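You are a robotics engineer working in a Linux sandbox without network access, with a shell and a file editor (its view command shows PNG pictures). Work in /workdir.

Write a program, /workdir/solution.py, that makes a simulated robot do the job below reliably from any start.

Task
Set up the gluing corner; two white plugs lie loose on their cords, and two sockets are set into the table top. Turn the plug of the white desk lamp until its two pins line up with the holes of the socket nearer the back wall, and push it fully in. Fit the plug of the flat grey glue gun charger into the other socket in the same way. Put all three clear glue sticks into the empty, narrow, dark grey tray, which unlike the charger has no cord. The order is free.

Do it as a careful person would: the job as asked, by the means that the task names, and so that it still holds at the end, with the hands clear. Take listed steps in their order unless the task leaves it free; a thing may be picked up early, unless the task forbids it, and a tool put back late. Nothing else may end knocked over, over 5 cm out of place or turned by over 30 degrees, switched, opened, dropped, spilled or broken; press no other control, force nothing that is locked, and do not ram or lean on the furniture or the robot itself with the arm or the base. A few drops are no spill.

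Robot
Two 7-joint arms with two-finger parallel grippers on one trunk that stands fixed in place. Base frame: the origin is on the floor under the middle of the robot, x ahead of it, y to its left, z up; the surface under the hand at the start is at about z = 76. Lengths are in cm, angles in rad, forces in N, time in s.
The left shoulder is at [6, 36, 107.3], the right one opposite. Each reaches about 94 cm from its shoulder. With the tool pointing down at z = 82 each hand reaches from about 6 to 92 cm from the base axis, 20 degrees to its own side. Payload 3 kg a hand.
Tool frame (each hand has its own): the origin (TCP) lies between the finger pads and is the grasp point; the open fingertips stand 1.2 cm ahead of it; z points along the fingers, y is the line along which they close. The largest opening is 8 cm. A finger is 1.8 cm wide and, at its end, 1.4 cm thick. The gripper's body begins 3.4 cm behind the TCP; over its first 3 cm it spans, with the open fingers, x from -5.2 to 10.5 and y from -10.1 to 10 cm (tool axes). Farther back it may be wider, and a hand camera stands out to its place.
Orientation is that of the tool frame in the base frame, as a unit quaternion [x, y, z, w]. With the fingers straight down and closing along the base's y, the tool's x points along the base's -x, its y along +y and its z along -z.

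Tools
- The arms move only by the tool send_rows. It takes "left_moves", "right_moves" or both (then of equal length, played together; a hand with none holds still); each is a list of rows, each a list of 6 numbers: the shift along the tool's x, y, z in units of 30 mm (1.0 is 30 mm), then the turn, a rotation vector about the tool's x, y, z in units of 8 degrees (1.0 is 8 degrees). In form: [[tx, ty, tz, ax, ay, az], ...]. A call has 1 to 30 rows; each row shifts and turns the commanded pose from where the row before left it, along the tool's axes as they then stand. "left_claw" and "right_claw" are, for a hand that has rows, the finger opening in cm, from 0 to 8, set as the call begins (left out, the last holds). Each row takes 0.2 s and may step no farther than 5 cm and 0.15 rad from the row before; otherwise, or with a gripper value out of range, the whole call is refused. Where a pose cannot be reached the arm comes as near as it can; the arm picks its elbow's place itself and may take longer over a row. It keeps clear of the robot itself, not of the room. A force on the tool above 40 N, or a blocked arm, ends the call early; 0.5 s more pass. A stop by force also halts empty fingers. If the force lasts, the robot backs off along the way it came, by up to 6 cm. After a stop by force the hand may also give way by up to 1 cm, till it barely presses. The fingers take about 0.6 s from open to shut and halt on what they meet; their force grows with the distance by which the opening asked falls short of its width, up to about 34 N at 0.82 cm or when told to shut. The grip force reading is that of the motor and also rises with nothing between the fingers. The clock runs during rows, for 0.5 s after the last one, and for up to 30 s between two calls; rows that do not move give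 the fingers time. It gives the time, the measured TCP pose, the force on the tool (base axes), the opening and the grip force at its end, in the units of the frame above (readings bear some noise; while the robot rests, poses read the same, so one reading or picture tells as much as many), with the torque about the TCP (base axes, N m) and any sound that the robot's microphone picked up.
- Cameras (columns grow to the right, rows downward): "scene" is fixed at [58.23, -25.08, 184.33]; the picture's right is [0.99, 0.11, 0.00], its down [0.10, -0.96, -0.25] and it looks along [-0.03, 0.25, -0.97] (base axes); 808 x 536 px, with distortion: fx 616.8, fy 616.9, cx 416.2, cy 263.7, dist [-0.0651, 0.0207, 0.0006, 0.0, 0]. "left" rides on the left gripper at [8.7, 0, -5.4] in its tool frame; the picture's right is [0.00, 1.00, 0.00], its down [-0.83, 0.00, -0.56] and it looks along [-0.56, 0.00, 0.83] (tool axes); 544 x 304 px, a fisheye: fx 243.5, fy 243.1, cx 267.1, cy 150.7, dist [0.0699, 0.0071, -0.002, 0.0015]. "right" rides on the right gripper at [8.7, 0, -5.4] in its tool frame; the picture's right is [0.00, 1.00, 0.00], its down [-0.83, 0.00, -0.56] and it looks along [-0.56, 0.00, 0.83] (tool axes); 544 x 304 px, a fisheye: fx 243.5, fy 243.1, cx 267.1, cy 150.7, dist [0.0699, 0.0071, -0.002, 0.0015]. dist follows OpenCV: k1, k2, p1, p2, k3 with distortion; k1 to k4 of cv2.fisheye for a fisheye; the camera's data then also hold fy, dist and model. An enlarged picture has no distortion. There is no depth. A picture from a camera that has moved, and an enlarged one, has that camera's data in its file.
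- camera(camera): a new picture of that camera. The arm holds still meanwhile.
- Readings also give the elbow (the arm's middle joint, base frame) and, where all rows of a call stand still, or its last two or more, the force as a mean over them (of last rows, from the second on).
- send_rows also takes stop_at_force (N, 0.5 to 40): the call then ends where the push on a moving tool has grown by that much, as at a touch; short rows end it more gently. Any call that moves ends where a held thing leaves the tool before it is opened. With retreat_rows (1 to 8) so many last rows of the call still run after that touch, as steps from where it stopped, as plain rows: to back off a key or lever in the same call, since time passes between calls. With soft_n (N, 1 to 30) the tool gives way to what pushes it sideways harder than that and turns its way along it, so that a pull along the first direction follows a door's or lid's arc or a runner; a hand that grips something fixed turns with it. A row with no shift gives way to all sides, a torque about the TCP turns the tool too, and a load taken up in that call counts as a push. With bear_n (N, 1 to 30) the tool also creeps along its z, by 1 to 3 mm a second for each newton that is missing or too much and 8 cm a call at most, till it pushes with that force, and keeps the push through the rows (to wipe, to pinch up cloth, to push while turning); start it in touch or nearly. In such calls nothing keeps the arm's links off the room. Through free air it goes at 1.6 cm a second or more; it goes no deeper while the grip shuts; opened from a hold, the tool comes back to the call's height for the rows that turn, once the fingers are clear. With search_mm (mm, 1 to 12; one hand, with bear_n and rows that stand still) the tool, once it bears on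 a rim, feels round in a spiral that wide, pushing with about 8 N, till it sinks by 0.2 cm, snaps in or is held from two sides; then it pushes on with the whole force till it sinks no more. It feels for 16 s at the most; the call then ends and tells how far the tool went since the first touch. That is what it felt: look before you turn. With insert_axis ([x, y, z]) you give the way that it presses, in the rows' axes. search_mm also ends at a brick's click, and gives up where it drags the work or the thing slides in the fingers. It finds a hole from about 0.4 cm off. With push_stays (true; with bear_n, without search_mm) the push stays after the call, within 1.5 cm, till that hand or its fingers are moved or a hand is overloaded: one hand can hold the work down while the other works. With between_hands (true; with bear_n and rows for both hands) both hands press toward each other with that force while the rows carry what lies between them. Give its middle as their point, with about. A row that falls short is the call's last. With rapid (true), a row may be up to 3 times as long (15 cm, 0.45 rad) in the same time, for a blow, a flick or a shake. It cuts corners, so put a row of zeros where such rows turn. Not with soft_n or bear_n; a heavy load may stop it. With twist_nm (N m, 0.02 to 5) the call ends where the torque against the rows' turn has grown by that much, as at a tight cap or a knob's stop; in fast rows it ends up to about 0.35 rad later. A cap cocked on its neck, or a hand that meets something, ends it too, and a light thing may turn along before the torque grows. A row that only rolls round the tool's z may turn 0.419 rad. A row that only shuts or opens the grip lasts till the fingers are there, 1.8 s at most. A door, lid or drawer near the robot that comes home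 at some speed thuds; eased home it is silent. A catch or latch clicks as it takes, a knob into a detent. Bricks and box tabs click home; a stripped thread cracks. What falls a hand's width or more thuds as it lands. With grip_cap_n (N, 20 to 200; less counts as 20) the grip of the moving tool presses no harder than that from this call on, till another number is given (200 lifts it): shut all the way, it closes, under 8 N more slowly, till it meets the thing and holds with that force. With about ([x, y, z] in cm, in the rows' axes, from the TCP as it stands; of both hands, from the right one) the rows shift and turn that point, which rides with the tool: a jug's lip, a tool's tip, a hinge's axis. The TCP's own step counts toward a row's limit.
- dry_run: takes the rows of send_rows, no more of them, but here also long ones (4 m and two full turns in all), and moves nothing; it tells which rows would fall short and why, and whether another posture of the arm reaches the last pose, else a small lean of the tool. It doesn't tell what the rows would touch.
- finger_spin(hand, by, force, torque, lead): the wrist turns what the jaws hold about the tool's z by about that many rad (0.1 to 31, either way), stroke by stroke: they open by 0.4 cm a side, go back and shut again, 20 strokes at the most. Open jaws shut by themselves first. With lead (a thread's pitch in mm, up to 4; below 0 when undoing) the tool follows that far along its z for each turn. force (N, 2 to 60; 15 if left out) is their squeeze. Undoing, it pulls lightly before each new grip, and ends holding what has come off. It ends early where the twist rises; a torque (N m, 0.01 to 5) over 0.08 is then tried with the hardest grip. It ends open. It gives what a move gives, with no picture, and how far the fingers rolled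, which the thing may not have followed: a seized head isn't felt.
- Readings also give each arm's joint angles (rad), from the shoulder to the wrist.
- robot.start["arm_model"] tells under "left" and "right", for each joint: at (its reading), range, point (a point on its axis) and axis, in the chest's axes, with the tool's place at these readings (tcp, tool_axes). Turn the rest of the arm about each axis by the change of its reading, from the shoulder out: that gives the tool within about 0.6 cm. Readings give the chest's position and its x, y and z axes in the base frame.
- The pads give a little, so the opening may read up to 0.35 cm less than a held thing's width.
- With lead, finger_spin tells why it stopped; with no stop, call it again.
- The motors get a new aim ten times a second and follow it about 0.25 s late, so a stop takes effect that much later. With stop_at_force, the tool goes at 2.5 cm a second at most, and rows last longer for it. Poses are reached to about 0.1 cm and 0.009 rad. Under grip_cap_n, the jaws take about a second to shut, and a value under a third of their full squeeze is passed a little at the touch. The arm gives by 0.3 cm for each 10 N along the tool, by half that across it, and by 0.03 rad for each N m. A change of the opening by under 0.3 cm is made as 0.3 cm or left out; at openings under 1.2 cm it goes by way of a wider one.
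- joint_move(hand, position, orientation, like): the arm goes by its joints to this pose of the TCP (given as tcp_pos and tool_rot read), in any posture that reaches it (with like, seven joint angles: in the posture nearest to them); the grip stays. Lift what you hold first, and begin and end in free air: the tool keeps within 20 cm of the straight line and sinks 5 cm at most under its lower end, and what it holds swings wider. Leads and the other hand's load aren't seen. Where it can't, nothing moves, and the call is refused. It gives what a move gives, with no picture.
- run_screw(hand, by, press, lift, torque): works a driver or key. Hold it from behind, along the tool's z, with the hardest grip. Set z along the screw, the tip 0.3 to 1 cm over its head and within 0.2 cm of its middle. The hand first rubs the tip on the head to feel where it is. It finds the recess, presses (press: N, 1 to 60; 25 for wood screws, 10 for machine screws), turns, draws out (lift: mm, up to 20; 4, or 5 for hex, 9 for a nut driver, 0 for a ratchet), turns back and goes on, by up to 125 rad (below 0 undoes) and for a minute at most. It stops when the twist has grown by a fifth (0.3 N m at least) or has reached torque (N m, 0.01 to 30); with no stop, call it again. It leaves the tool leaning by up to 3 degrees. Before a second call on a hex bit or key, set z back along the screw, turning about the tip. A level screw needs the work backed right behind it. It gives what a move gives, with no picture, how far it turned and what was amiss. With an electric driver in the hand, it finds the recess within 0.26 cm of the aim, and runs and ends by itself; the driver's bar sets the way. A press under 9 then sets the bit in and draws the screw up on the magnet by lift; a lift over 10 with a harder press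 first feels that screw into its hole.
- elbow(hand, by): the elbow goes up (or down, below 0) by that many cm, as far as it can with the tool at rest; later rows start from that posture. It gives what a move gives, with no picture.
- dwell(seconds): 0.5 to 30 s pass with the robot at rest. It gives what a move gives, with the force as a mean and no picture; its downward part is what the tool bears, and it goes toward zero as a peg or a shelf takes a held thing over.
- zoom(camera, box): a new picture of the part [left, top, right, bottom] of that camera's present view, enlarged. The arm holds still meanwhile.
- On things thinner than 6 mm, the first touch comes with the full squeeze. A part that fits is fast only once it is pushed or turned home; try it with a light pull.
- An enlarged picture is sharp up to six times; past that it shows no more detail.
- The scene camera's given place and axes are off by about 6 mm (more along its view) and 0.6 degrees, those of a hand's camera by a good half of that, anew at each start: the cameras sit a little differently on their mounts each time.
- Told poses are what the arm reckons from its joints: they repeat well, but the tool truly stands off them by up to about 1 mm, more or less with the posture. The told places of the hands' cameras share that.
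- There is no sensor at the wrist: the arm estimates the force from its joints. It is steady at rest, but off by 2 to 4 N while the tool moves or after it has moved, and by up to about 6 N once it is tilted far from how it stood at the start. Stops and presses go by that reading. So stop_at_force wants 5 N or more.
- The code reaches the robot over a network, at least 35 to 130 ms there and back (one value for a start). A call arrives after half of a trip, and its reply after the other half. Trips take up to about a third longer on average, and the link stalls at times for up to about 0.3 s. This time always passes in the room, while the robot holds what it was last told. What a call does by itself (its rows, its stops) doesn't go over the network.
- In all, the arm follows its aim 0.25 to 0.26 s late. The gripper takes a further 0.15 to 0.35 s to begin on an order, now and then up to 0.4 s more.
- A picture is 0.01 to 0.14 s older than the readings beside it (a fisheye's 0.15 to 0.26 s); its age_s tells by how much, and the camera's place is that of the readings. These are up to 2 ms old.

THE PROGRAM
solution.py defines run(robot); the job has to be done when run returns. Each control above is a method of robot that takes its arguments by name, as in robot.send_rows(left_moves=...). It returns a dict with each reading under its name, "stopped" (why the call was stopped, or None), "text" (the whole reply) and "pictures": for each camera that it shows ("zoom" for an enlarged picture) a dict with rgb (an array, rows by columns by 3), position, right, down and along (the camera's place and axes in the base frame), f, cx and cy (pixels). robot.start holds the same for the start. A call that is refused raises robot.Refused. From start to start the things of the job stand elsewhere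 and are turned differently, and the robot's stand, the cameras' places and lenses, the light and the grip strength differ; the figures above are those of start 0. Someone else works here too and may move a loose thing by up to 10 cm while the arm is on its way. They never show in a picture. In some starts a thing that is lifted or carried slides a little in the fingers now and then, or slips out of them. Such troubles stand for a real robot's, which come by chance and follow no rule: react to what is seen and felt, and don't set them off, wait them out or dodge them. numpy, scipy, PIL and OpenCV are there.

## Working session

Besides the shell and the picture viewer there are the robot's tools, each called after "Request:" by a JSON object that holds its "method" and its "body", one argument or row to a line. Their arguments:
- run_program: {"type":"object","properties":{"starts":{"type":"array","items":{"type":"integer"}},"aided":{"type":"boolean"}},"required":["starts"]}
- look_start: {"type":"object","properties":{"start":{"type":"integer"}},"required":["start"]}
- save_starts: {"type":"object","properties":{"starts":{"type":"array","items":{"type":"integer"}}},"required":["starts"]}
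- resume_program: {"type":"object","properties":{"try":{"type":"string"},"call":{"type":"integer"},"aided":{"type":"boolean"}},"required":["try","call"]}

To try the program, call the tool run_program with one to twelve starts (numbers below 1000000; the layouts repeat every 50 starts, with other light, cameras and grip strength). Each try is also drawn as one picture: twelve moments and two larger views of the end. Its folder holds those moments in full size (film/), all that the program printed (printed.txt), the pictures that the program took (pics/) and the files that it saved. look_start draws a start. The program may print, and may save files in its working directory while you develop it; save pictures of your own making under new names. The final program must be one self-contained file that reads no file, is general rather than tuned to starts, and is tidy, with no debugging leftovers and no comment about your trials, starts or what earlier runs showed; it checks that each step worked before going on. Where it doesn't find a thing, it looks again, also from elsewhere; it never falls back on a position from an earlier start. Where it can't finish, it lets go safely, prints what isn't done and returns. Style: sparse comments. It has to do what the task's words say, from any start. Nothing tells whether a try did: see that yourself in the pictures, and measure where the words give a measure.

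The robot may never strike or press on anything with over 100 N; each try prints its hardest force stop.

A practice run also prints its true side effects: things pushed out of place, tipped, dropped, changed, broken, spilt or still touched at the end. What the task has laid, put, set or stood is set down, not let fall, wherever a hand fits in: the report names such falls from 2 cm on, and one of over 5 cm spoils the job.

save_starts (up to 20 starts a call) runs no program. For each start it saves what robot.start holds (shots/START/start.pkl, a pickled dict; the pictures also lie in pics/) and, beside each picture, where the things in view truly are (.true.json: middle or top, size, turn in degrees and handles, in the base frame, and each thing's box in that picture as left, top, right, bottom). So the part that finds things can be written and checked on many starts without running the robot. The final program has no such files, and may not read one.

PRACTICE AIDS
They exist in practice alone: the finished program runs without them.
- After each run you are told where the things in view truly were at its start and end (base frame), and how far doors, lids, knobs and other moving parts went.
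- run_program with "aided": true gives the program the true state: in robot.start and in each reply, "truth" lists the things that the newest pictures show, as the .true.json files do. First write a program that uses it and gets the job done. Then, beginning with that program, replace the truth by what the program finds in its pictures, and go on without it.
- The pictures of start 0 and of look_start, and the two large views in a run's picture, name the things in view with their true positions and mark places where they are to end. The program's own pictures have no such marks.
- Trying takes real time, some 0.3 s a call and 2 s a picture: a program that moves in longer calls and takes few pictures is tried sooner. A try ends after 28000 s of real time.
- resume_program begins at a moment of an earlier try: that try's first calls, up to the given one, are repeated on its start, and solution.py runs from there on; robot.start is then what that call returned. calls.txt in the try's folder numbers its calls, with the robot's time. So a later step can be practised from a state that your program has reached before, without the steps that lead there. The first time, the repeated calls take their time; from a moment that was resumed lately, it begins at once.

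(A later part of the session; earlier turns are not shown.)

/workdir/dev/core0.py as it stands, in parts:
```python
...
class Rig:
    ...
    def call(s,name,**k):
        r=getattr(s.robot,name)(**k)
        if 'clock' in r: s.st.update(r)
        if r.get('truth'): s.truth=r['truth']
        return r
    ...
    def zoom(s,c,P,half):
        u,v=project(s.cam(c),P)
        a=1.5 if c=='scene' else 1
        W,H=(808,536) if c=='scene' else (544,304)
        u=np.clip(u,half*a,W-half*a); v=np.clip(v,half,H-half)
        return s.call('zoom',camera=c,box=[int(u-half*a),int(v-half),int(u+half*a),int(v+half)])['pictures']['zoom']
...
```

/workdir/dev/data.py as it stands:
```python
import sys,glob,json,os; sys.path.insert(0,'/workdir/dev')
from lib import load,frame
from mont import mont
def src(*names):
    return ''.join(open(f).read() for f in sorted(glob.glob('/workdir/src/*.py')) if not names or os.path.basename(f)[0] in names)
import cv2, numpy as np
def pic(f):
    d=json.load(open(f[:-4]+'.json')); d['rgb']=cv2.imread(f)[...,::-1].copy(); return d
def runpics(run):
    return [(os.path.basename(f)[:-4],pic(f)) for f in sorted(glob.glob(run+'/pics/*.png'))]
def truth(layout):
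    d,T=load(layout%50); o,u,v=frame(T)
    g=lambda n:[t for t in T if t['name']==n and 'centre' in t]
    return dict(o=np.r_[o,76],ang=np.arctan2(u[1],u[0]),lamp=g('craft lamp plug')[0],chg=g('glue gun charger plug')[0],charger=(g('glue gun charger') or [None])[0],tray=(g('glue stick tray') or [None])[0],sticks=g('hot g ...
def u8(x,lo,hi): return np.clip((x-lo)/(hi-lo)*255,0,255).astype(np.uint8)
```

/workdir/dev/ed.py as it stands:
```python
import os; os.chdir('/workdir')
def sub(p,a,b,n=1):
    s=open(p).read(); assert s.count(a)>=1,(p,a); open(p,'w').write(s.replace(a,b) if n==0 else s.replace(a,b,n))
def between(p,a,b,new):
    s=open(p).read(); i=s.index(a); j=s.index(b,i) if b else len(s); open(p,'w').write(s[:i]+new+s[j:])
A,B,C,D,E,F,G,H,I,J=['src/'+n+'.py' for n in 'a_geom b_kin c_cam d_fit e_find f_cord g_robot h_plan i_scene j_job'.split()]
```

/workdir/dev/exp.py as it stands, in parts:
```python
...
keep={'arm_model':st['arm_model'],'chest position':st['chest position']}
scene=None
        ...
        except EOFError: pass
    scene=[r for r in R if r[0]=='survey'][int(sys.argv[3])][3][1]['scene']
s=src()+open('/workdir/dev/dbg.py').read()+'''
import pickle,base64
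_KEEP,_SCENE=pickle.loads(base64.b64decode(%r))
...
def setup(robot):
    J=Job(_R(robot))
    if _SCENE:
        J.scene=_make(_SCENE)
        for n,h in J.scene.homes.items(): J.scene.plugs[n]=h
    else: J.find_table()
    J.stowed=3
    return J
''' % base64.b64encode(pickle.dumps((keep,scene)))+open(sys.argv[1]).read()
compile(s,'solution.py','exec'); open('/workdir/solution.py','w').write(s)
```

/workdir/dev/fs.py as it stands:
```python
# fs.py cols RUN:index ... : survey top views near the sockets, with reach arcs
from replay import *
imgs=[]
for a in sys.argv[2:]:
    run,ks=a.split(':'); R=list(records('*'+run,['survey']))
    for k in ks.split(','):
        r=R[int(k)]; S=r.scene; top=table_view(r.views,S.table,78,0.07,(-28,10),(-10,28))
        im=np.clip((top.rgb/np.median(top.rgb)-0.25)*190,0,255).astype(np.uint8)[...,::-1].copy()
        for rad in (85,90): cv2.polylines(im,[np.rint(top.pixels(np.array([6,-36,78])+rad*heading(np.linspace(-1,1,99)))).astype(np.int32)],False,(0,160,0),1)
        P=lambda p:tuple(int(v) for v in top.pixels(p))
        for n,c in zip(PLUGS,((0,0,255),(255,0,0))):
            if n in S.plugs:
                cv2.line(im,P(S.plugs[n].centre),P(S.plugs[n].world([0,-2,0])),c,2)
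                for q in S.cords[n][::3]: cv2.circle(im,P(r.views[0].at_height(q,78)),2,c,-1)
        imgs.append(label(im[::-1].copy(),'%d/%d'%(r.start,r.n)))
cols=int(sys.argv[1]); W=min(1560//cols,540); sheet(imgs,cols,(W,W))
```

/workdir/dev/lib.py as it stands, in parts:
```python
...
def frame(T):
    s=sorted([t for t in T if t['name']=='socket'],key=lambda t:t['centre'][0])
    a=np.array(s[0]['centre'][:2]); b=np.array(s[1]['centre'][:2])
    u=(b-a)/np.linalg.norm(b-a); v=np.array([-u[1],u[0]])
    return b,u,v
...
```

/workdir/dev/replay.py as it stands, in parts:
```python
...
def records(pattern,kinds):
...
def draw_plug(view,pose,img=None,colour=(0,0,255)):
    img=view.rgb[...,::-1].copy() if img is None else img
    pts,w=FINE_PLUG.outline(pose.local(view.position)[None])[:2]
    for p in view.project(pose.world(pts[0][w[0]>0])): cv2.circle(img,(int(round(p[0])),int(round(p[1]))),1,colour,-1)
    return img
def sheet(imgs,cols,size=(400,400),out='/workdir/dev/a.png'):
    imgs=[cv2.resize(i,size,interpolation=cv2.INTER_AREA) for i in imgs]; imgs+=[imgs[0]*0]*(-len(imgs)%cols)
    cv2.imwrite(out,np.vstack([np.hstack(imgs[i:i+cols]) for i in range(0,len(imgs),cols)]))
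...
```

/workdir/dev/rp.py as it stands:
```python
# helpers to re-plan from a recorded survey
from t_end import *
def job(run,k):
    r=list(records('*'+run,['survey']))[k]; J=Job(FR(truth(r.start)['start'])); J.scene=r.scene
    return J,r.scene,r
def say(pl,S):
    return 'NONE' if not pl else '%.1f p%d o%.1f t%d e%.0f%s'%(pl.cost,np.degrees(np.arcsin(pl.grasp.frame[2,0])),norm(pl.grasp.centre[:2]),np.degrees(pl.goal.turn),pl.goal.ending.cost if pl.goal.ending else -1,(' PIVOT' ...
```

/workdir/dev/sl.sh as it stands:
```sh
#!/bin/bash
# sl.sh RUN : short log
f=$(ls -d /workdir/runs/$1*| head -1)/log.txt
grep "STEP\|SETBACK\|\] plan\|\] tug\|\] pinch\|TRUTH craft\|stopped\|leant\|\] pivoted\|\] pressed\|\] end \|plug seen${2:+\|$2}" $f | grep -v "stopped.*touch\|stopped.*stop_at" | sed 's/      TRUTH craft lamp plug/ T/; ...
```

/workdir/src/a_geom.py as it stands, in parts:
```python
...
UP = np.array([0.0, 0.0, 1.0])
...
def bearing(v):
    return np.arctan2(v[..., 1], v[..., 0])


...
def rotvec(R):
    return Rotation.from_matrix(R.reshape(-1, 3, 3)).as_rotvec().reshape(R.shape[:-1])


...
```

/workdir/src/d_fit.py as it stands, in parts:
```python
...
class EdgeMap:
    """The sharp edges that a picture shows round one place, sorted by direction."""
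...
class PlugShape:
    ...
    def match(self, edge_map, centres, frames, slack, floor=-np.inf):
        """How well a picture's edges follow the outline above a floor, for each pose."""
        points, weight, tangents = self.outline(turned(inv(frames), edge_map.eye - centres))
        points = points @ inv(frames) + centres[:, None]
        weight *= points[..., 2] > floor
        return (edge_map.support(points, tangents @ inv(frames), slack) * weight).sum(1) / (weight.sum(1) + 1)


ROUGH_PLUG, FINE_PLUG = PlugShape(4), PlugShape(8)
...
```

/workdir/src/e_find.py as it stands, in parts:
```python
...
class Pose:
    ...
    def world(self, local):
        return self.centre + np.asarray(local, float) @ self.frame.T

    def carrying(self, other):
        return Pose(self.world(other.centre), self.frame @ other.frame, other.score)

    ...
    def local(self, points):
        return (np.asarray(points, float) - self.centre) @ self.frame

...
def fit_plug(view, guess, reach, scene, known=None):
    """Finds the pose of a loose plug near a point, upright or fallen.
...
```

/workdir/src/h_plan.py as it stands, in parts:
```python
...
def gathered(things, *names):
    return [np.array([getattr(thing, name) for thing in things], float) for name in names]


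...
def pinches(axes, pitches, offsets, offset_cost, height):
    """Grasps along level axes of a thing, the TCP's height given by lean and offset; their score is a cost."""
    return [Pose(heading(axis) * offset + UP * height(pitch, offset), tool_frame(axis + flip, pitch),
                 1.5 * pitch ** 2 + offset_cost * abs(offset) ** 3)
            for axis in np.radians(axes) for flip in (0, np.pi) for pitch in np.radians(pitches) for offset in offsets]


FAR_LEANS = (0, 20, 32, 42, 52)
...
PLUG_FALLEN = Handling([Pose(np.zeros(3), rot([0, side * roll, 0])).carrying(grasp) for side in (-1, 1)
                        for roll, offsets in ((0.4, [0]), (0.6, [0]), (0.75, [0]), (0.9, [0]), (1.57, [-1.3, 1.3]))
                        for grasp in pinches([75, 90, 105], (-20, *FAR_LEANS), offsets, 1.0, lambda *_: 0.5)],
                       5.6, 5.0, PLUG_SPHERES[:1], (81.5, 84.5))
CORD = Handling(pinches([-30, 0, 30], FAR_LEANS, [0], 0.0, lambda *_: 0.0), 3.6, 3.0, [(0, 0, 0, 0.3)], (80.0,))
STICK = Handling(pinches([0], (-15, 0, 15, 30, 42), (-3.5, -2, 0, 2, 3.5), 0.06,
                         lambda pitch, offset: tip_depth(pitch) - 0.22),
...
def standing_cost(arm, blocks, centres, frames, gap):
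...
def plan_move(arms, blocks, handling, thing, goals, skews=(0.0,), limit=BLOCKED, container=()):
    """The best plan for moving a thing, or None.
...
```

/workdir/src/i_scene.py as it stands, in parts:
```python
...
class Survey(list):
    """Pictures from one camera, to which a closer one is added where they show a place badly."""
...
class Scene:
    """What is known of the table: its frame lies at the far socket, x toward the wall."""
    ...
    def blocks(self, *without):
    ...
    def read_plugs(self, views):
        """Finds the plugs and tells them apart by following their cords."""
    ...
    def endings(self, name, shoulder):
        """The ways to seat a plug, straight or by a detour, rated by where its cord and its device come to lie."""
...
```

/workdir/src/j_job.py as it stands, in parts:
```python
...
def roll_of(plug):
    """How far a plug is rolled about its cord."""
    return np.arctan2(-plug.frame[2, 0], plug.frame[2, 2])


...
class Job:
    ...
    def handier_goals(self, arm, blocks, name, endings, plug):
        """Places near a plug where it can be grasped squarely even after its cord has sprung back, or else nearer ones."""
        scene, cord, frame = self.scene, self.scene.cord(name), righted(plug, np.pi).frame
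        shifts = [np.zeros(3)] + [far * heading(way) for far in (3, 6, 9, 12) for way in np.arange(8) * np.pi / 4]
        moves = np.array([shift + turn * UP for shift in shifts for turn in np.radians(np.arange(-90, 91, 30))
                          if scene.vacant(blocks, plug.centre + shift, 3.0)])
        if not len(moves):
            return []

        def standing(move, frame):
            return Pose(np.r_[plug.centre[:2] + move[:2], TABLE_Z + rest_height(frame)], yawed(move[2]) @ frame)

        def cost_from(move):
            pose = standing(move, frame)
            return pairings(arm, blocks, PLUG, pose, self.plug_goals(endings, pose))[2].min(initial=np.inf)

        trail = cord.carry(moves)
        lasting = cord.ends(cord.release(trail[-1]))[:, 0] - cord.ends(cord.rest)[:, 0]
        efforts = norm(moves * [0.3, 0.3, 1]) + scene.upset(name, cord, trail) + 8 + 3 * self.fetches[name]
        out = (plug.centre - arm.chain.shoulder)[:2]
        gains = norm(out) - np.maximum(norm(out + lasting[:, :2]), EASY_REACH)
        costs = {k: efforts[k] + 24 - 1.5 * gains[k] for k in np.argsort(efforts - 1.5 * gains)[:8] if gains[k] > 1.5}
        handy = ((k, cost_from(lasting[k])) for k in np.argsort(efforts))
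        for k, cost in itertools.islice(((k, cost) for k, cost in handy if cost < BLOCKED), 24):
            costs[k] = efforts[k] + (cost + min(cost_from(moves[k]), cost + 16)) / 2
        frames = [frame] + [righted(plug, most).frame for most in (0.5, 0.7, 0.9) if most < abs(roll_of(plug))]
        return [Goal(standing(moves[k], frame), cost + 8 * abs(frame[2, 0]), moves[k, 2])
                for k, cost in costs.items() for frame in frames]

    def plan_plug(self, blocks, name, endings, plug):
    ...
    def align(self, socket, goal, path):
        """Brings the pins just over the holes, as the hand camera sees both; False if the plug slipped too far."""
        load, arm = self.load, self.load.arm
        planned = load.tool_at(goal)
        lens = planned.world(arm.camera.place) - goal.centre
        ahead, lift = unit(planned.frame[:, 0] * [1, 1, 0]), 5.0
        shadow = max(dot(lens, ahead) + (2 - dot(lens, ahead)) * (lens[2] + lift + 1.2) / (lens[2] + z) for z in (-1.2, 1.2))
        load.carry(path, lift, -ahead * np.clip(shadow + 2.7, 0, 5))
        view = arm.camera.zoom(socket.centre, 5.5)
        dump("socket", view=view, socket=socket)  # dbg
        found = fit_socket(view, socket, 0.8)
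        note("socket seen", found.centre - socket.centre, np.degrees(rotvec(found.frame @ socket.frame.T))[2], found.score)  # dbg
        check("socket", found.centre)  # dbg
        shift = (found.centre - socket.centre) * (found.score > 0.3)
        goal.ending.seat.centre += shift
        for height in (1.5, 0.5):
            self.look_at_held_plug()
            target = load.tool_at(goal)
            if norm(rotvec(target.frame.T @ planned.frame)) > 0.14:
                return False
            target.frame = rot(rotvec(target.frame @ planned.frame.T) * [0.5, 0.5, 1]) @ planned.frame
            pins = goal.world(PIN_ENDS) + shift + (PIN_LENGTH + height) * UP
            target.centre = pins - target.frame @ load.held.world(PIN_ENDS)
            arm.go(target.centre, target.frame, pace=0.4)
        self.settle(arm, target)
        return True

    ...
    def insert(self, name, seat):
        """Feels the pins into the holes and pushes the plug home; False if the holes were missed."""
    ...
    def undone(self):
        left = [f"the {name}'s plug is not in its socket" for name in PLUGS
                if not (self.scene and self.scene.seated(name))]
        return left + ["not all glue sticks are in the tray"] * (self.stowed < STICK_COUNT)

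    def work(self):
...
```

```bash
cd /workdir && cut -c1-170 runs/033_start449/log.txt;  grep -v "text:" runs/031_start449/log.txt | awk -F'[][ ]' '$2>=94 && $2<=121' | grep -v "TRUTH\|held" | cut -c1-170
```

```text
[1 0s] before gap 4.80 F [2.05 -0.25 0.47] tcp [93.37 -17.33 86.40] yaw 4 ((95.30 -17.30 78.00) 94.00 1 91.24)
[1 0s] press lean -48.00
[1 0s] travel right [93.75 -17.59 84.70] 0.03
[5 211s]    stopped: stopped in row 9 (right hand): the force on the tool changed by as much as was asked; the commanded pose now l
[5 211s] press touch [-1.23 -0.27 0.76] [0.66 -0.43 0.76]
[6 213s] push 81.43 [0.86 -0.27 4.13] False
[7 214s] push 81.41 [1.33 0.19 8.39] False
[8 215s] push 81.28 [0.99 0.11 12.61] False
[9 217s] push 81.21 [1.84 -0.77 17.51] False
[10 218s]    text: heard: snap
[10 218s] push 80.79 [1.26 -0.90 16.19] True
[11 220s] push 80.78 [2.06 -2.22 18.92] True
[12 221s]    text: right hand out of reach, approached as far as the arm can: row 2 (row 2: the arm is stretched; short by 0.4 cm and 0.0 rad)
[12 221s] push 80.73 [2.26 -1.83 22.16] True
[13 223s] eased 81.06 [-0.89 -0.26 -0.54]
[13 223s] pressed [-0.92 -0.14 0.37] True
[16 226s] press seen [-0.06 0.11 -0.09] 0.49
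[16 226s]       TRUTH craft lamp plug err [0.02 0.11 -0.14] z 77.20 yaw err -0.26 tilt 0.00 true 0
[94 145s] plugs (((-20.00 -0.00) 1.00 -29.40 8.60 20.00 18.00) ((-1.00 0.00) 0.88 0.10 -103.20 21.00 19.50) ((3.00 -5.00) 0.60 -26.20 -126.30 21.50 4.50) ((1.00 24.00) 0.
[94 145s] STEP lamp
[94 145s] endings 0.01 ((0 0.01 0.01 [-0.30 0.09]) (360 67.40 67.40 [-0.30 0.09]) (180 6.30 6.30 [-0.30 0.09]) (-180 25.80 16.29 [-16.45 9.50]))
[94 145s] plan right 20.25 grasp [0.00 1.50 0.32] 45.00 skew 11.00 goal [0.00 0.00 1.20] turn -0.01
[94 145s] travel right [93.38 -17.25 87.37] 0.74
[97 168s] plug seen [0.33 -0.11 -0.68] 0.49 0.00
[97 168s] plan right 24.43 grasp [0.00 1.50 0.32] 45.00 skew 0.00 goal [-5.00 -0.00 2.35] turn -0.32
[103 179s] carry cost 5.05 3.77 turn -0.10
[103 179s] seat tilt 5.16 via [nan nan nan]
[105 181s] socket seen [-0.29 -0.14 0.00] 0.07 0.56
[113 190s]    stopped: stopped in row 7 (right hand): the force on the tool changed by as much as was asked; the commanded pose now l
[113 190s] touch 0.50 [6.13 1.94 -3.03]
[114 192s] push 79.78 [-6.03 -1.17 4.18] False
[115 193s] push 79.66 [-4.88 -0.77 7.33] False
[116 195s] push 79.40 [-8.75 -1.31 10.63] False
[117 196s] push 79.36 [-10.98 -1.47 16.88] False
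[118 198s] eased 79.31 [20.30 5.86 -4.64]
[119 198s] end 1.03 [20.30 5.86 -4.64] False
[121 203s] SETBACK the top of the plug is out of reach
```

```bash
cd /workdir && sed -n 85,165p src/d_fit.py; grep -n "def tool_frame" -A6 src/a_geom.py
```

```text
        steps = np.linalg.qr(np.concatenate([steps * shrink, moved], 1), mode="r")
        best, mean, top = chosen[:, 0], chosen.mean(1), values[rows, order[:, 0]]
    order = np.argsort(-top)
    return best[order], top[order]


PLUG_HALF = np.array([1.8, 2.0, 1.2])
PLUG_ROUND, PIN_RADIUS = 0.62, 0.21
PIN_LENGTH, PIN_TIPS = 1.9, np.array([[-0.95, 0, -3.1], [0.95, 0, -3.1]])
PIN_ENDS = np.array([0, 0, -2.9])
SEATED = np.array([0, 0, PLUG_HALF[2]])
SLEEVE_END, SLEEVE_RADIUS = np.array([0, -3.35, 0.15]), 0.55


def box_edges(half, counts):
    """Points on a box's edges, each with its direction, outward diagonal and share of length."""
    rows = []
    for axis, count in enumerate(counts):
        for signs in itertools.product((-1, 1), repeat=2):
            out = np.insert(np.array(signs, float), axis, 0)
            way = np.eye(3)[axis]
            for t in (np.arange(count) + 0.5) / count * 2 - 1:
                rows.append([*(out + t * way) * half, *way, *out, 2 * half[axis] / count])
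    rows = np.array(rows)
    return rows[:, :3], rows[:, 3:6], rows[:, 6:9], rows[:, 9]


class PlugShape:
    """Outline of a plug: a rounded box with pins toward -z and the cord's sleeve toward -y."""

    def __init__(self, density):
        core = PLUG_HALF - PLUG_ROUND
        points, ways, outs, lengths = box_edges(core, (density, density, density // 2))
        rows = [(*point, *way, length, PLUG_ROUND) for point, way, length in zip(points, ways, lengths)]
        corners = np.repeat(list(itertools.product((-1, 1), repeat=3)), 3, 0)
        rows += [(*corner * core, *unit(corner * (1 + np.eye(3)[k % 3])), 0.25, PLUG_ROUND)
                 for k, corner in enumerate(corners)]
        self.outs = np.concatenate([outs, corners])
        self.domed = np.arange(len(rows)) >= len(outs)
        count = density // 2 + 1
        for side in (-1, 1):
            rows += [(0, y, SLEEVE_END[2], 0, side, 0, 2.2 / count, SLEEVE_RADIUS) for y in np.linspace(-2.2, -3.2, count)]
            rows += [(x, 0, z, 0, 0, side, 1.6 / count, PIN_RADIUS)
                     for x in PIN_TIPS[:, 0] for z in np.linspace(-1.45, -2.75, count)]
        rows += [(*(tip + PIN_RADIUS * UP), 0, 0, -1, 0.8, PIN_RADIUS) for tip in PIN_TIPS]
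        self.domed = np.r_[self.domed, np.arange(len(self.outs), len(rows)) >= len(rows) - 2]
        rows = np.array(rows)
        self.points, self.ways, self.lengths, self.radii = rows[:, :3], rows[:, 3:6], rows[:, 6], rows[:, 7:]

    def outline(self, eye):
        """Outline points, their weights and their tangents, for eyes given in the plug's frame."""
        sight = unit(eye[:, None] - self.points)
        normal, n = np.cross(self.ways, sight), len(self.outs)
        weight = norm(normal) * self.lengths
        normal = unit(normal)
        normal[:, self.domed] = np.cross(sight[:, self.domed], normal[:, self.domed])
        normal[:, :n] *= np.sign(dot(normal[:, :n], self.outs))[..., None]
        weight[:, :n] *= (normal[:, :n] * self.outs).min(-1) > -1e-6
        points = self.points + self.radii * normal
        planes = (np.multiply.outer((-1, 1), PLUG_HALF - 0.06)[:, None, None] - points[:, n:]) / (sight[:, n:] + 1e-9)
        weight[:, n:] *= np.maximum(planes.min(0).max(-1), 0) > planes.max(0).min(-1)
        return points, weight, np.cross(normal, sight)

    def match(self, edge_map, centres, frames, slack, floor=-np.inf):
        """How well a picture's edges follow the outline above a floor, for each pose."""
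        points, weight, tangents = self.outline(turned(inv(frames), edge_map.eye - centres))
        points = points @ inv(frames) + centres[:, None]
        weight *= points[..., 2] > floor
        return (edge_map.support(points, tangents @ inv(frames), slack) * weight).sum(1) / (weight.sum(1) + 1)


ROUGH_PLUG, FINE_PLUG = PlugShape(4), PlugShape(8)


def rest_height(frames):
    """Height of a plug's middle over the level surface that it rests on."""
    up = frames[..., 2, :]
    body = np.abs(up) @ (PLUG_HALF - PLUG_ROUND) + PLUG_ROUND
    return np.maximum(np.maximum(body, (-up @ PIN_TIPS.T).max(-1)), SLEEVE_RADIUS - up @ SLEEVE_END)


69:def tool_frame(azimuth, pitch=0.0):
70-    """Tool x points along azimuth; the fingers lean that way by pitch."""
71-    return yawed(azimuth) @ rot(np.multiply.outer(pitch, [0, -1.0, 0])) @ DOWN_TOOL
72-
73-
74-def swing_twist(R):
75-    """Splits a tool frame into its lean (a level rotation vector) and its azimuth."""
```

```bash
cd /workdir && python3 - <<'E'
import sys; sys.path.insert(0,'dev')
from ed import *
sub(H,'''                        for grasp in pinches([75, 90, 105], (-20, *FAR_LEANS), offsets, 1.0, lambda *_: 0.5)],
                       5.6, 5.0,''','''                        for grasp in pinches([75, 90, 105], (-20, *FAR_LEANS), offsets, 1.0, lambda *_: 0.5)]
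                       + [Pose(0.15 * UP - 1.8 * grasp.frame[:, 2], grasp.frame)
                          for grasp in pinches([0], np.r_[-85:-20:10, 25:90:10], [0], 0.0, lambda *_: 0.0)],
                       5.8, 5.2,''')
sub(J,"for most in (0.5, 0.7, 0.9) if most < abs(roll_of(plug))]","for most in (0, 0.5, 0.8, 1.1) if most + 0.15 < abs(roll_of(plug))]")
sub(J,'''        view = arm.camera.zoom(socket.centre, 5.5)
''','''        if planned.frame[2, 2] > -0.85:
            self.rig.call("elbow", hand=arm.name, by=20)
        view = arm.camera.zoom(socket.centre, 5.5)
''')
E
cd dev; cat > t4.py <<'E'
from rp import *
for run,k,name in (('031_start418',1,'lamp'),('028_start432',4,'lamp'),('028_start432',5,'lamp')):
    J,S,r=job(run,k); arm=J.rig.arms[0]
    if run[-3:]=='432': S.read_plugs(Survey(None,r.views))
    p=S.plugs[name]; blocks=S.blocks(name+' plug'); En=S.endings(name,arm.chain.shoulder)
    t=time.time(); G=J.handier_goals(arm,blocks,name,En,p); print(run,k,'roll',np.degrees(roll_of(p)),len(G),sorted(round(g.cost,1) for g in G)[:5])
    pl=J.plan_plug(blocks,name,En,p); print(say(pl,S),time.time()-t)
    if pl: print(pl.grasp.centre,pl.grasp.frame, np.degrees(roll_of(pl.goal)), np.degrees(p.carrying(pl.grasp).tilt), np.degrees(pl.goal.carrying(pl.grasp).tilt))
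E
python3 t4.py
```

```text
031_start418 1 roll -65.21132719254544 96 [np.float64(11.3), np.float64(11.5), np.float64(11.6), np.float64(11.8), np.float64(12.0)]
20.9 p65 o1.6 t0 e-1 FETCH [-22.  16.] 6.19359564781189
[ 1.63 -0.    0.91] [[-0.42  0.   -0.91]
 [ 0.    1.    0.  ]
 [ 0.91  0.   -0.42]] -65.21132719254544 172.65533507138878 172.65533507138878
028_start432 4 roll -60.63696369720543 120 [np.float64(11.8), np.float64(11.9), np.float64(12.2), np.float64(12.6), np.float64(12.8)]
21.3 p37 o0.4 t0 e-1 FETCH [-8. 11.] 5.115100383758545
[0.39 0.   0.31] [[ 0.52  0.6  -0.61]
 [ 0.59  0.26  0.76]
 [ 0.61 -0.76 -0.22]] -31.989073940664255 138.35428575482038 128.34114855161204
028_start432 5 roll -73.27647900092413 160 [np.float64(15.7), np.float64(16.0), np.float64(16.2), np.float64(16.3), np.float64(16.3)]
32.9 p-11 o1.4 t0 e-1 FETCH [-4.  8.] 4.455918073654175
[ 0.5  -1.26  0.34] [[ 0.67  0.   -0.74]
 [ 0.72 -0.26  0.65]
 [-0.19 -0.97 -0.17]] -73.27647900092413 132.6573916884829 132.6573916884829
```

```bash
cd /workdir/dev; cat > t4.py <<'E'
from rp import *
for run,k,name in (('031_start418',1,'lamp'),('028_start432',4,'lamp'),('028_start432',5,'lamp')):
    J,S,r=job(run,k); arm=J.rig.arms[0]
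    if run[-3:]=='432': S.read_plugs(Survey(None,r.views))
    p=S.plugs[name]; blocks=S.blocks(name+' plug'); En=S.endings(name,arm.chain.shoulder)
    t=time.time(); G=J.handier_goals(arm,blocks,name,En,p); print(run,k,'roll',np.degrees(roll_of(p)),S.table.local(p.centre),len(G))
    rolls=np.array([round(np.degrees(roll_of(g))) for g in G])
    for ro in np.unique(rolls):
      for H in (PLUG_FALLEN.grasps[:-28],PLUG_FALLEN.grasps[-28:]):
        h=copy.copy(PLUG_FALLEN); h.grasps=H
        pl=plan_move([arm],blocks,h,p,[g for g,x in zip(G,rolls) if x==ro]); print(ro,say(pl,S), pl and ('goal %.1f'%pl.goal.cost, 180-np.degrees([p.carrying(pl.grasp).tilt,pl.goal.carrying(pl.grasp).tilt]).round()))
    c,f=gathered(H,'centre','frame'); print(standing_cost(arm,blocks,p.world(c),p.frame@f,5.8))
E
python3 t4.py
```

```text
031_start418 1 roll -65.21132719254544 [-19.66  13.61   1.27] 96
-65 NONE None
-65 20.9 p65 o1.6 t0 e-1 FETCH [-22.  16.] ('goal 19.2', array([7., 7.]))
-37 NONE None
-37 23.0 p55 o1.5 t-59 e-1 FETCH [-22.  16.] ('goal 18.9', array([13., 20.]))
-19 NONE None
-19 NONE None
0 NONE None
0 NONE None
[  inf   inf  0.53  1.41 55.98 62.61 67.08   inf   inf   inf   inf   inf   inf   inf   inf   inf   inf   inf   inf   inf   inf 68.5  62.67 55.98  1.41  0.53   inf   inf]
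028_start432 4 roll -60.63696369720543 [-3.19  7.18  1.43] 120
-61 22.9 p37 o0.4 t0 e-1 FETCH [-6.  7.] ('goal 18.7', array([42., 42.]))
-61 NONE None
-32 21.3 p37 o0.4 t0 e-1 FETCH [-8. 11.] ('goal 17.0', array([42., 52.]))
-32 NONE None
-15 NONE None
-15 NONE None
0 NONE None
0 NONE None
[inf inf inf inf inf inf inf inf inf inf inf inf inf inf inf inf inf inf inf inf inf inf inf inf inf inf inf inf]
028_start432 5 roll -73.27647900092413 [-3.9   7.8   1.17] 160
-73 32.9 p-11 o1.4 t0 e-1 FETCH [-4.  8.] ('goal 23.3', array([47., 47.]))
-73 NONE None
-45 NONE None
-45 NONE None
-27 NONE None
-27 NONE None
-10 NONE None
-10 NONE None
0 NONE None
0 NONE None
[inf inf inf inf inf inf inf inf inf inf inf inf inf inf inf inf inf inf inf inf inf inf inf inf inf inf inf inf]
```

```bash
cd /workdir; grep -n "def corrected" -A8 src/c_cam.py; cat dev/build.py
```

```text
17:    def corrected(self, shift, turn):
18-        """Applies a mounting error, given in the camera's own axes."""
19-        view = copy.copy(self)
20-        view.position, view.axes = self.position + shift @ self.axes, rot(-turn) @ self.axes
21-        return view
22-
23-    def project(self, points):
24-        x, y, z = np.moveaxis((np.asarray(points, float) - self.position) @ self.axes.T, -1, 0)
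25-        k = self.dist
import sys,glob
s=''.join(open(f).read() for f in sorted(glob.glob('/workdir/src/*.py')))
if 'final' in sys.argv: s=''.join(l for l in s.splitlines(True) if not l.rstrip().endswith('# dbg'))
else: s+=open('/workdir/dev/dbg.py').read()
if 'nosticks' in sys.argv: s+='STICK_COUNT=0\nScene.read_sticks=lambda *a,**k:None\n'
compile(s,'solution.py','exec')
open('/workdir/solution.py','w').write(s); print(len(s.splitlines()),'lines')
```

```bash
cd /workdir; python3 - <<'E'
import sys; sys.path.insert(0,'dev')
from ed import *
X='/workdir/dev/exp.py'
sub(X,"""[int(sys.argv[3])][3][1]['scene']
""","""[int(sys.argv[3])][3][1]; keep['view']=scene['views'][1][0][1]; scene=scene['scene']
""")
sub(X,"""        for n,h in J.scene.homes.items(): J.scene.plugs[n]=h
""","""        for n,h in J.scene.homes.items(): J.scene.plugs[n]=h
        c=J.rig.overhead; v=_KEEP['view']; c.shift=c.wide.axes@(v['position']-c.wide.position); c.turn=-rotvec(v['axes']@c.wide.axes.T)
""")
sub(X,"""    return J
""","""    return J
def cont(robot):
    J=setup(robot); J.find_table=J.measure_sockets=Scene.read_sticks=lambda *a,**k:None; J.scene.sticks=[]; J.scene.mirages=[]
    J.work(); print(J.undone())
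""")
sub(J,"cost + 8 * abs(frame[2, 0]), moves[k, 2])","cost + 12 * abs(frame[2, 0]), moves[k, 2])")
open('dev/e9.py','w').write("run = cont\n")
E
python3 dev/exp.py dev/e9.py 031_start418 1; sed -n 42,48p runs/031_start418/calls.txt
```

```text
42 62.9 s zoom
43 65.3 s send_rows
44 66.7 s send_rows
45 70.9 s send_rows
46 71.0 s camera
47 71.1 s zoom
48 71.1 s zoom
```

Request:
{"method": "resume_program", "body": {
  "try": "031_start418",
  "call": 45,
  "aided": true
}}

```text
start 418: the program ran to its end; ended at 597 s after 298 calls; force stops 0; side effects: none; picture: runs/034_start418/film.png
truly, at the start (base frame, cm): glue gun charger plug middle [84.7, -25.9, 78.1], turned 154.0 degrees; socket middle [72.8, -25.3, 75.8], turned -132.0 degrees; craft lamp plug middle [80.2, -10.6, 78.1], turned 43.0 degrees; socket middle [87.3, -38.3, 75.8], turned -132.0 degrees; hot glue stick middle [60.5, 19.9, 76.3], turned 35.0 degrees; glue stick tray top [64.9, 10.9, 76.2], turned 72.0 degrees; hot glue stick middle [50.3, 5.8, 76.3], turned -71.0 degrees; hot glue stick middle [61.3, 31.6, 76.3], turned -16.0 degrees; thread spool middle [48.6, -78.1, 98.6], turned 28.0 degrees; thread spool middle [48.6, -78.1, 91.3], turned -132.0 degrees; thread spool middle [42.2, -85.3, 98.6], turned 68.0 degrees; third left findings cabinet drawer middle [50.7, -80.0, 98.2], slid to 0.0 (shut 0.0, open 12.5); thread spool middle [42.2, -85.3, 91.3], turned -92.0 degrees; polishing cloth middle [46.9, -50.7, 88.3], its own corners [[46.1, -32.4, 88.3], [29.1, -50.7, 88.3], [47.5, -68.0, 88.3], [64.4, -49.7, 88.4]], 100% lying open; bottom left findings cabinet drawer middle [50.7, -80.0, 90.9], slid to 0.0 (shut 0.0, open 12.5); third second findings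 cabinet drawer middle [44.3, -87.2, 98.2], slid to 0.0 (shut 0.0, open 12.5)
truly, at the end (base frame, cm): glue gun charger plug middle [87.3, -38.3, 77.2], turned 48.0 degrees; socket middle [72.8, -25.3, 75.8], turned -132.0 degrees; craft lamp plug middle [72.8, -25.3, 77.2], turned -132.0 degrees; socket middle [87.3, -38.3, 75.8], turned -132.0 degrees; hot glue stick middle [60.5, 19.9, 76.3], turned 35.0 degrees; glue stick tray top [64.9, 10.9, 76.2], turned 72.0 degrees; hot glue stick middle [50.3, 5.8, 76.3], turned -71.0 degrees; hot glue stick middle [61.3, 31.6, 76.3], turned -16.0 degrees; polishing cloth middle [46.9, -50.7, 88.3], its own corners [[46.1, -32.4, 88.3], [29.1, -50.7, 88.3], [47.5, -68.0, 88.3], [64.4, -49.7, 88.4]], 100% lying open; spray bottle trigger middle [63.2, -61.5, 110.5], turned to -0.0 degrees (shut 0.0, open 20.0); spray bottle middle [60.7, -64.2, 101.5], turned -132.0 degrees; acrylic ice crystal middle [48.5, -78.1, 104.5], turned -168.0 degrees; spray paint button middle [70.8, -54.4, 104.4], slid to -0.0 (shut 0.0, open 0.2); thread spool middle [48.6, -78.1, 98.6], turned 28.0 degrees; silver spray paint middle [70.8, -54.4, 95.8], turned -132.0 degrees; second left findings cabinet drawer middle [50.7, -80.0, 105.5], slid to 0.0 (shut 0.0, open 12.5)
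truly, parts that move: third left findings cabinet drawer slides from 0 (shut) to 125 (open) mm: 0 at the start, 0 to 0 on the way, 0 at the end; bottom left findings cabinet drawer slides from 0 (shut) to 125 (open) mm: 0 at the start, 0 to 0 on the way, 0 at the end; third second findings cabinet drawer slides from 0 (shut) to 125 (open) mm: 0 at the start, 0 to 0 on the way, 0 at the end; spray paint button slides from 0 (shut) to 2 (open) mm: -0 at the start, -0 to -0 on the way, -0 at the end; spray bottle trigger turns from 0 (shut) to 20 (open) degrees: -0 at the start, -0 to -0 on the way, -0 at the end; lamp key slides from 0 (shut) to 2 (open) mm: -0 at the start, -0 to -0 on the way, -0 at the end; second left findings cabinet drawer slides from 0 (shut) to 125 (open) mm: 0 at the start, 0 to 0 on the way, 0 at the end
Setback (lamp): the plug is not where it was
Setback (lamp): the plug is not squarely in the fingers
Setback (lamp): the plug is not where it was
Setback (charger): the plug does not go fully in
[]
```

```bash
cd /workdir; dev/sl.sh 034 | head -70; cd dev; python3 - <<'E'
from replay import *
import subprocess
n=len(list(records('034*',['survey']))); subprocess.run(['python3','fs.py','4','034_start418:'+','.join(map(str,range(min(n,8))))])
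E
```

```text
[8]  T err [-0.08 -0.20 0.22] z 78.10 yaw err 2.51 tilt 51.07 true 57
[8] STEP lamp
[8] plan 15.95 grasp [0.76 -0.00 1.78] 25.00 skew 0.00 goal [-21.89 15.41 2.17] turn -60.00
[11] plug seen [0.18 0.13 -0.44] 0.49 57.54
[11]  T err [0.17 -0.10 -0.13] z 78.10 yaw err 1.37 tilt 57.54 true 57
[11] plan 19.11 grasp [0.76 -0.00 1.78] 25.00 skew 0.00 goal [-21.84 15.63 2.31] turn -30.00
[27]  T err [0.53 -0.07 -0.24] z 78.10 yaw err -11.71 tilt 67.72 true 55
[27] STEP lamp
[27] plan 30.26 grasp [1.63 -0.00 0.91] 65.00 skew 0.00 goal [-23.56 17.51 2.16] turn -60.00
[29] plug seen [-0.43 -0.12 0.29] 0.49 58.49
[29]  T err [0.03 -0.16 -0.09] z 78.10 yaw err -1.83 tilt 58.49 true 55
[29] plan 24.80 grasp [1.47 -0.00 1.18] 55.00 skew 0.00 goal [-23.80 17.13 2.26] turn -60.00
[45]  T err [0.16 -0.06 -0.05] z 78.20 yaw err -1.54 tilt 51.78 true 52
[45] STEP lamp
[45] plan 21.58 grasp [1.03 -0.00 1.62] 35.00 skew 0.00 goal [-23.58 19.84 2.16] turn -60.00
[47] plug seen [0.21 -0.09 -0.54] 0.45 53.77
[47]  T err [0.39 -0.15 -0.57] z 78.20 yaw err -0.58 tilt 53.77 true 52
[47] plan 27.64 grasp [0.39 0.00 0.31] 1.27 skew 0.00 goal [-20.51 16.78 2.30] turn -30.00
[50] plug seen [-0.52 0.30 0.52] 0.47 51.10
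[50]  T err [-0.15 0.15 -0.08] z 78.20 yaw err 0.47 tilt 51.10 true 52
[50] plan 21.26 grasp [1.03 0.00 1.62] -35.00 skew 0.00 goal [-23.95 19.80 2.17] turn -60.00
[56]     row 3  changed by as much as was asked; the commanded pose now l
[67]  T err [0.49 0.23 -0.95] z 79.30 yaw err 2.83 tilt 27.02 true 34
[67] STEP lamp
[67] plan 28.00 grasp [0.54 0.84 0.40] 20.00 skew 0.00 goal [-29.04 26.17 2.11] turn 0.00
[69] plug seen [-0.59 -0.06 0.99] 0.52 32.36
[69]  T err [-0.04 0.12 0.08] z 79.30 yaw err 0.14 tilt 32.36 true 34
[69] plan 13.29 grasp [0.00 1.10 0.42] 18.00 skew 22.00 goal [0.00 0.00 1.20] turn 113.33
[71] plug seen [0.14 -0.11 -0.31] 0.34 27.44
[71]  T err [-0.02 -0.03 -0.27] z 79.30 yaw err 4.33 tilt 27.44 true 34
[71] plan 26.06 grasp [0.00 0.00 0.40] 20.00 skew 0.00 goal [-17.22 18.78 2.17] turn 0.00
[88]  T err [0.12 -0.11 0.06] z 78.30 yaw err -0.74 tilt 32.72 true 33
[88] STEP lamp
[88] plan 10.98 grasp [0.00 0.60 0.55] -10.00 skew -11.00 goal [-6.39 0.00 1.99] turn 123.02
[90] plug seen [0.26 0.24 -0.05] 0.36 12.21
[90]  T err [0.29 0.55 -0.12] z 78.30 yaw err 5.42 tilt 12.21 true 33
[90] plan 6.31 grasp [0.00 0.60 0.55] -10.00 skew 0.00 goal [-5.72 0.00 2.26] turn 117.53
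[92] plug seen [-0.64 -0.25 -0.07] 0.28 2.06
[92]  T err [-0.54 0.33 -0.21] z 78.30 yaw err 2.38 tilt 2.06 true 33
[92] SETBACK the plug is not where it was
[101]  T err [0.07 -0.13 0.15] z 78.30 yaw err -0.75 tilt 32.71 true 33
[101] STEP lamp
[101] plan 11.76 grasp [0.00 0.60 0.55] -10.00 skew -11.00 goal [-5.72 0.00 2.26] turn 123.02
[103] plug seen [0.31 0.40 0.17] 0.34 10.12
[103]  T err [0.24 0.72 0.19] z 78.30 yaw err 5.42 tilt 10.12 true 33
[103] plan 8.33 grasp [0.00 0.00 0.70] -10.00 skew 0.00 goal [-5.72 0.00 2.26] turn 118.06
[105] plug seen [-0.49 -0.44 -0.14] 0.32 11.63
[105]  T err [-0.28 0.40 0.05] z 78.30 yaw err 4.28 tilt 11.63 true 33
[105] plan 6.14 grasp [0.00 0.00 0.70] -10.00 skew 0.00 goal [-6.39 0.00 1.99] turn 120.55
[108] SETBACK the plug is not squarely in the fingers
[120]  T err [0.01 -0.08 0.19] z 78.30 yaw err -0.99 tilt 33.13 true 34
[120] STEP lamp
[120] plan 11.04 grasp [0.00 1.10 0.42] -10.00 skew 0.00 goal [-6.39 0.00 1.99] turn 124.30
[122] plug seen [0.15 0.34 0.04] 0.28 14.49
[122]  T err [-0.02 0.90 0.11] z 78.30 yaw err 5.30 tilt 14.49 true 34
[122] SETBACK the plug is not where it was
[134]  T err [-13.26 -12.77 -1.15] z 78.30 yaw err 124.79 tilt 0.00 true 34
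[134] STEP lamp
[134] plan 0.80 grasp [0.00 0.00 0.70] -20.00 skew 0.00 goal [0.00 0.00 1.20] turn 0.00
[136] plug seen [0.01 0.06 0.17] 0.47 0.00
[136] plan 0.46 grasp [0.00 0.00 0.70] -20.00 skew 0.00 goal [0.00 0.00 1.20] turn 0.21
[167] end 1.51 [10.99 0.99 2.89] False
[173]     row 9  changed by as much as was asked; the commanded pose now l
[180] pressed [-0.09 -0.23 0.02] True
[192]  T err [-0.34 -16.40 -0.95] z 78.10 yaw err 87.79 tilt 0.00 true 15
[192] STEP charger
[192] plan 4.47 grasp [0.00 0.60 0.55] -30.00 skew -11.00 goal [-19.50 0.00 1.20] turn -93.08
[194] plug seen [0.27 0.29 0.12] 0.35 14.66
[194]  T err [0.36 0.13 0.17] z 78.10 yaw err -1.50 tilt 14.66 true 15
[194] plan 3.21 grasp [-0.00 -0.60 0.55] -30.00 skew 0.00 goal [-19.50 0.00 1.20] turn -91.42
```

View /workdir/dev/a.png

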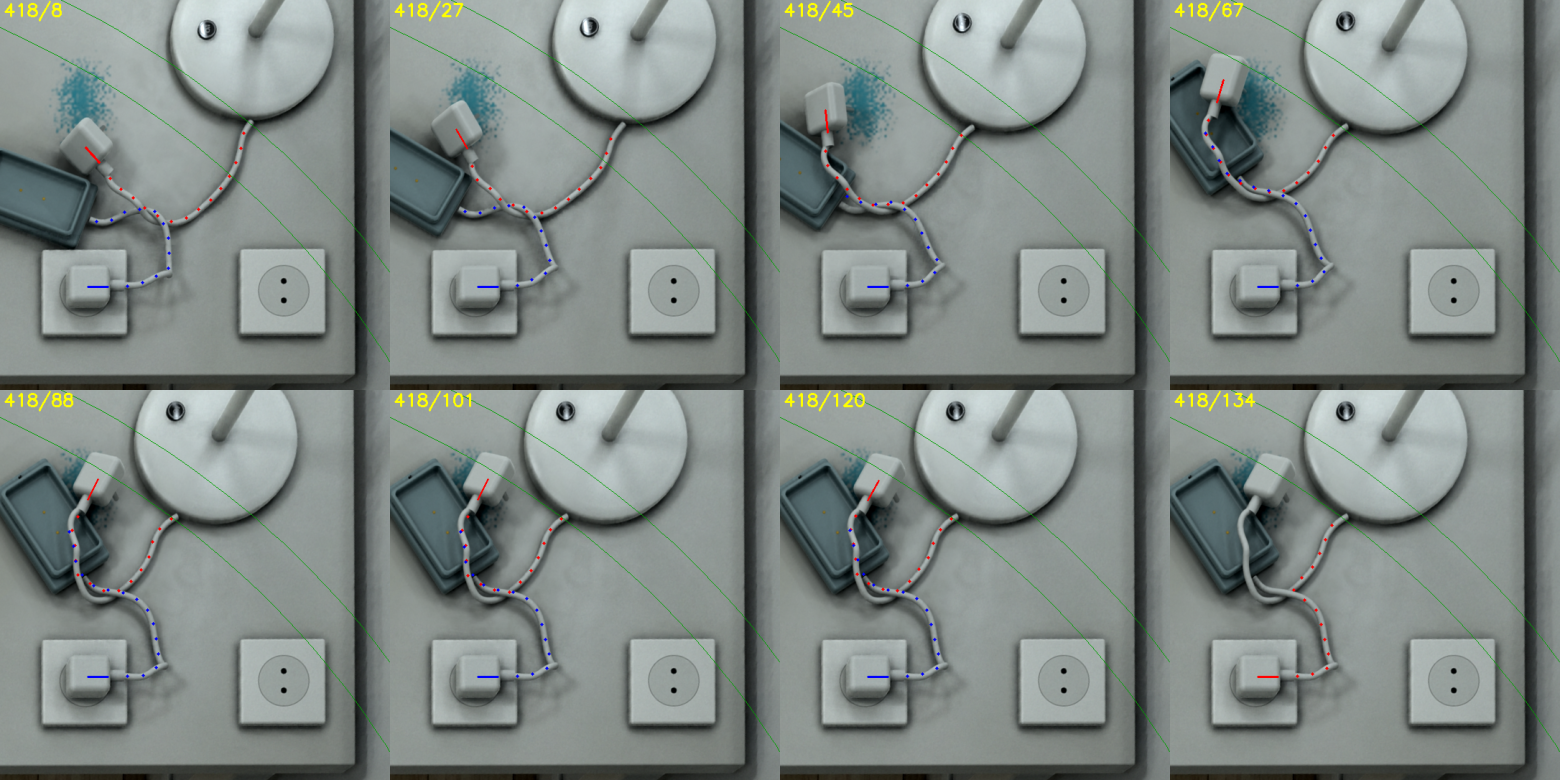

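```bash
cd /workdir/dev; cat > t4.py <<'E'
from rp import *
imgs=[]
for r in records('034*',['plug']):
    if r.n in (90,92,103,122):
        f=fit_plug(r.view,r.plug.centre,1.6,r.scene,bearing(r.plug.frame[:,0]))
        em=EdgeMap(r.view,r.plug.centre,6.4)
        print(r.n,f.score,np.degrees([f.tilt,r.plug.tilt,roll_of(r.plug)]),FINE_PLUG.match(em,r.plug.centre[None],r.plug.frame[None],0.15))
        im=draw_plug(r.view,f); im=draw_plug(r.view,r.plug,im,(0,255,0)); imgs.append(im)
sheet(imgs,4,(390,390))
E
python3 t4.py; sed -n 1,84p ../src/d_fit.py
```

```text
90 0.3579867434858051 [ 12.21  26.29 -24.47] [0.3]
92 0.27873306429345873 [ 2.06 11.47 -0.  ] [0.19]
103 0.33772982161174014 [ 10.12  26.28 -24.43] [0.11]
122 0.28293165155421246 [ 14.49  26.66 -24.97] [0.1]
# ---------------------------------------------------------------- outline fitting

class EdgeMap:
    """The sharp edges that a picture shows round one place, sorted by direction."""

    BINS = 16

    def __init__(self, view, centre, radius, unseen=0.0):
        self.eye = view.position
        along = unit(centre - self.eye)
        right = unit(np.cross(view.axes[1], along))
        self.axes = np.array([right, np.cross(along, right), along])
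        pixel = view.pixel(centre)
        self.step = max(0.7 * pixel, radius / 150)
        self.half = int(radius / self.step)
        self.focal = norm(centre - self.eye) / self.step
        line = np.arange(-self.half, self.half + 1) * self.step
        px = view.project(centre + line[None, :, None] * right + line[:, None, None] * self.axes[1])
        self.seen = ((px > 3) & (px < view.size - 4)).all(-1)
        self.grey = sample(view.log_grey(0.4 * self.step / pixel), px)
        self.width = max(1.0, 1.1 * pixel / self.step)
        fine, wide = (np.abs([cv2.filter2D(self.grey, -1, self.kernel(k, s * self.width))
                              for k in range(self.BINS)]) for s in (1, 2.2))
        response = np.maximum(fine - 0.8 * wide, 0)
        reach = np.ones((2 * int(2 * self.width) + 1,) * 2)
        noise = np.median(np.abs(fine - wide)[:, self.seen])
        level = cv2.dilate(response.max(0), reach) + 3 * noise + 0.0005
        self.sharp = np.where(self.seen, (response / level) ** 2, np.float32(unseen))
        self.spreads = {}

    def kernel(self, k, width):
        angle = np.pi * k / self.BINS
        y, x = np.mgrid[-12:13, -12:13]
        across, along = x * np.cos(angle) + y * np.sin(angle), y * np.cos(angle) - x * np.sin(angle)
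        kernel = across * np.exp(-0.5 * (across / width) ** 2 - 0.5 * (along / 3.5) ** 2)
        return (kernel / (kernel * across).sum()).astype(np.float32)

    def discount(self, points):
        """Lets the edges through these points, which belong to something else, count for little."""
        mask = np.zeros(self.seen.shape, np.uint8)
        for column, row in np.clip(self.project(points), -99, 9999):
            cv2.circle(mask, (int(column), int(row)), int(0.35 / self.step), 1, -1)
        self.sharp = np.where(mask, np.minimum(self.sharp, 0.2), self.sharp)

    def spread(self, slack):
        if slack not in self.spreads:
            maps = self.sharp
            n = int(slack / self.step)
            if n:
                bowl = -0.7 * (np.arange(-n, n + 1) / (n + 0.5)) ** 2
                maps = ndimage.grey_dilation(maps, structure=bowl[None, None])
                maps = ndimage.grey_dilation(maps, structure=bowl[None, :, None])
            self.spreads[slack] = maps
        return self.spreads[slack]

    def project(self, points):
        local = (points - self.eye) @ self.axes.T
        return local[..., :2] / local[..., 2:] * self.focal + self.half

    def support(self, points, tangents, slack):
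        """How well an edge runs through each point along its tangent, from 0 to 1."""
        px = self.project(points)
        way = self.project(points + 0.05 * tangents) - px
        k = np.rint(np.arctan2(way[..., 0], -way[..., 1]) / np.pi * self.BINS).astype(int) % self.BINS
        maps = self.spread(slack)
        px = np.clip(px, 0, 2 * self.half)
        px[..., 1] += k * maps.shape[1]
        return sample(maps.reshape(-1, maps.shape[2]), px)


def climb(score, starts, spread, rounds=6, tries=40, shrink=0.7):
    """Improves each start by a narrowing random search; returns them, best first, with scores."""
    random = np.random.default_rng(0)
    best = np.array(starts, float, ndmin=2)
    count, size = best.shape
    steps = np.tile(np.diag(np.broadcast_to(spread, size).astype(float)), (count, 1, 1))
    mean, rows, elite = best.copy(), np.arange(count), max(tries // 6, 3)
    for _ in range(rounds):
        trials = mean[:, None] + random.standard_normal((count, tries, steps.shape[1])) @ steps
        trials[:, 0], trials[:, 1] = best, mean
        values = score(trials.reshape(-1, size)).reshape(count, tries)
        order = np.argsort(-values, axis=1)[:, :elite]
        chosen = trials[rows[:, None], order]
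        moved = (chosen - mean[:, None]) * 0.5 / np.sqrt(elite)
```

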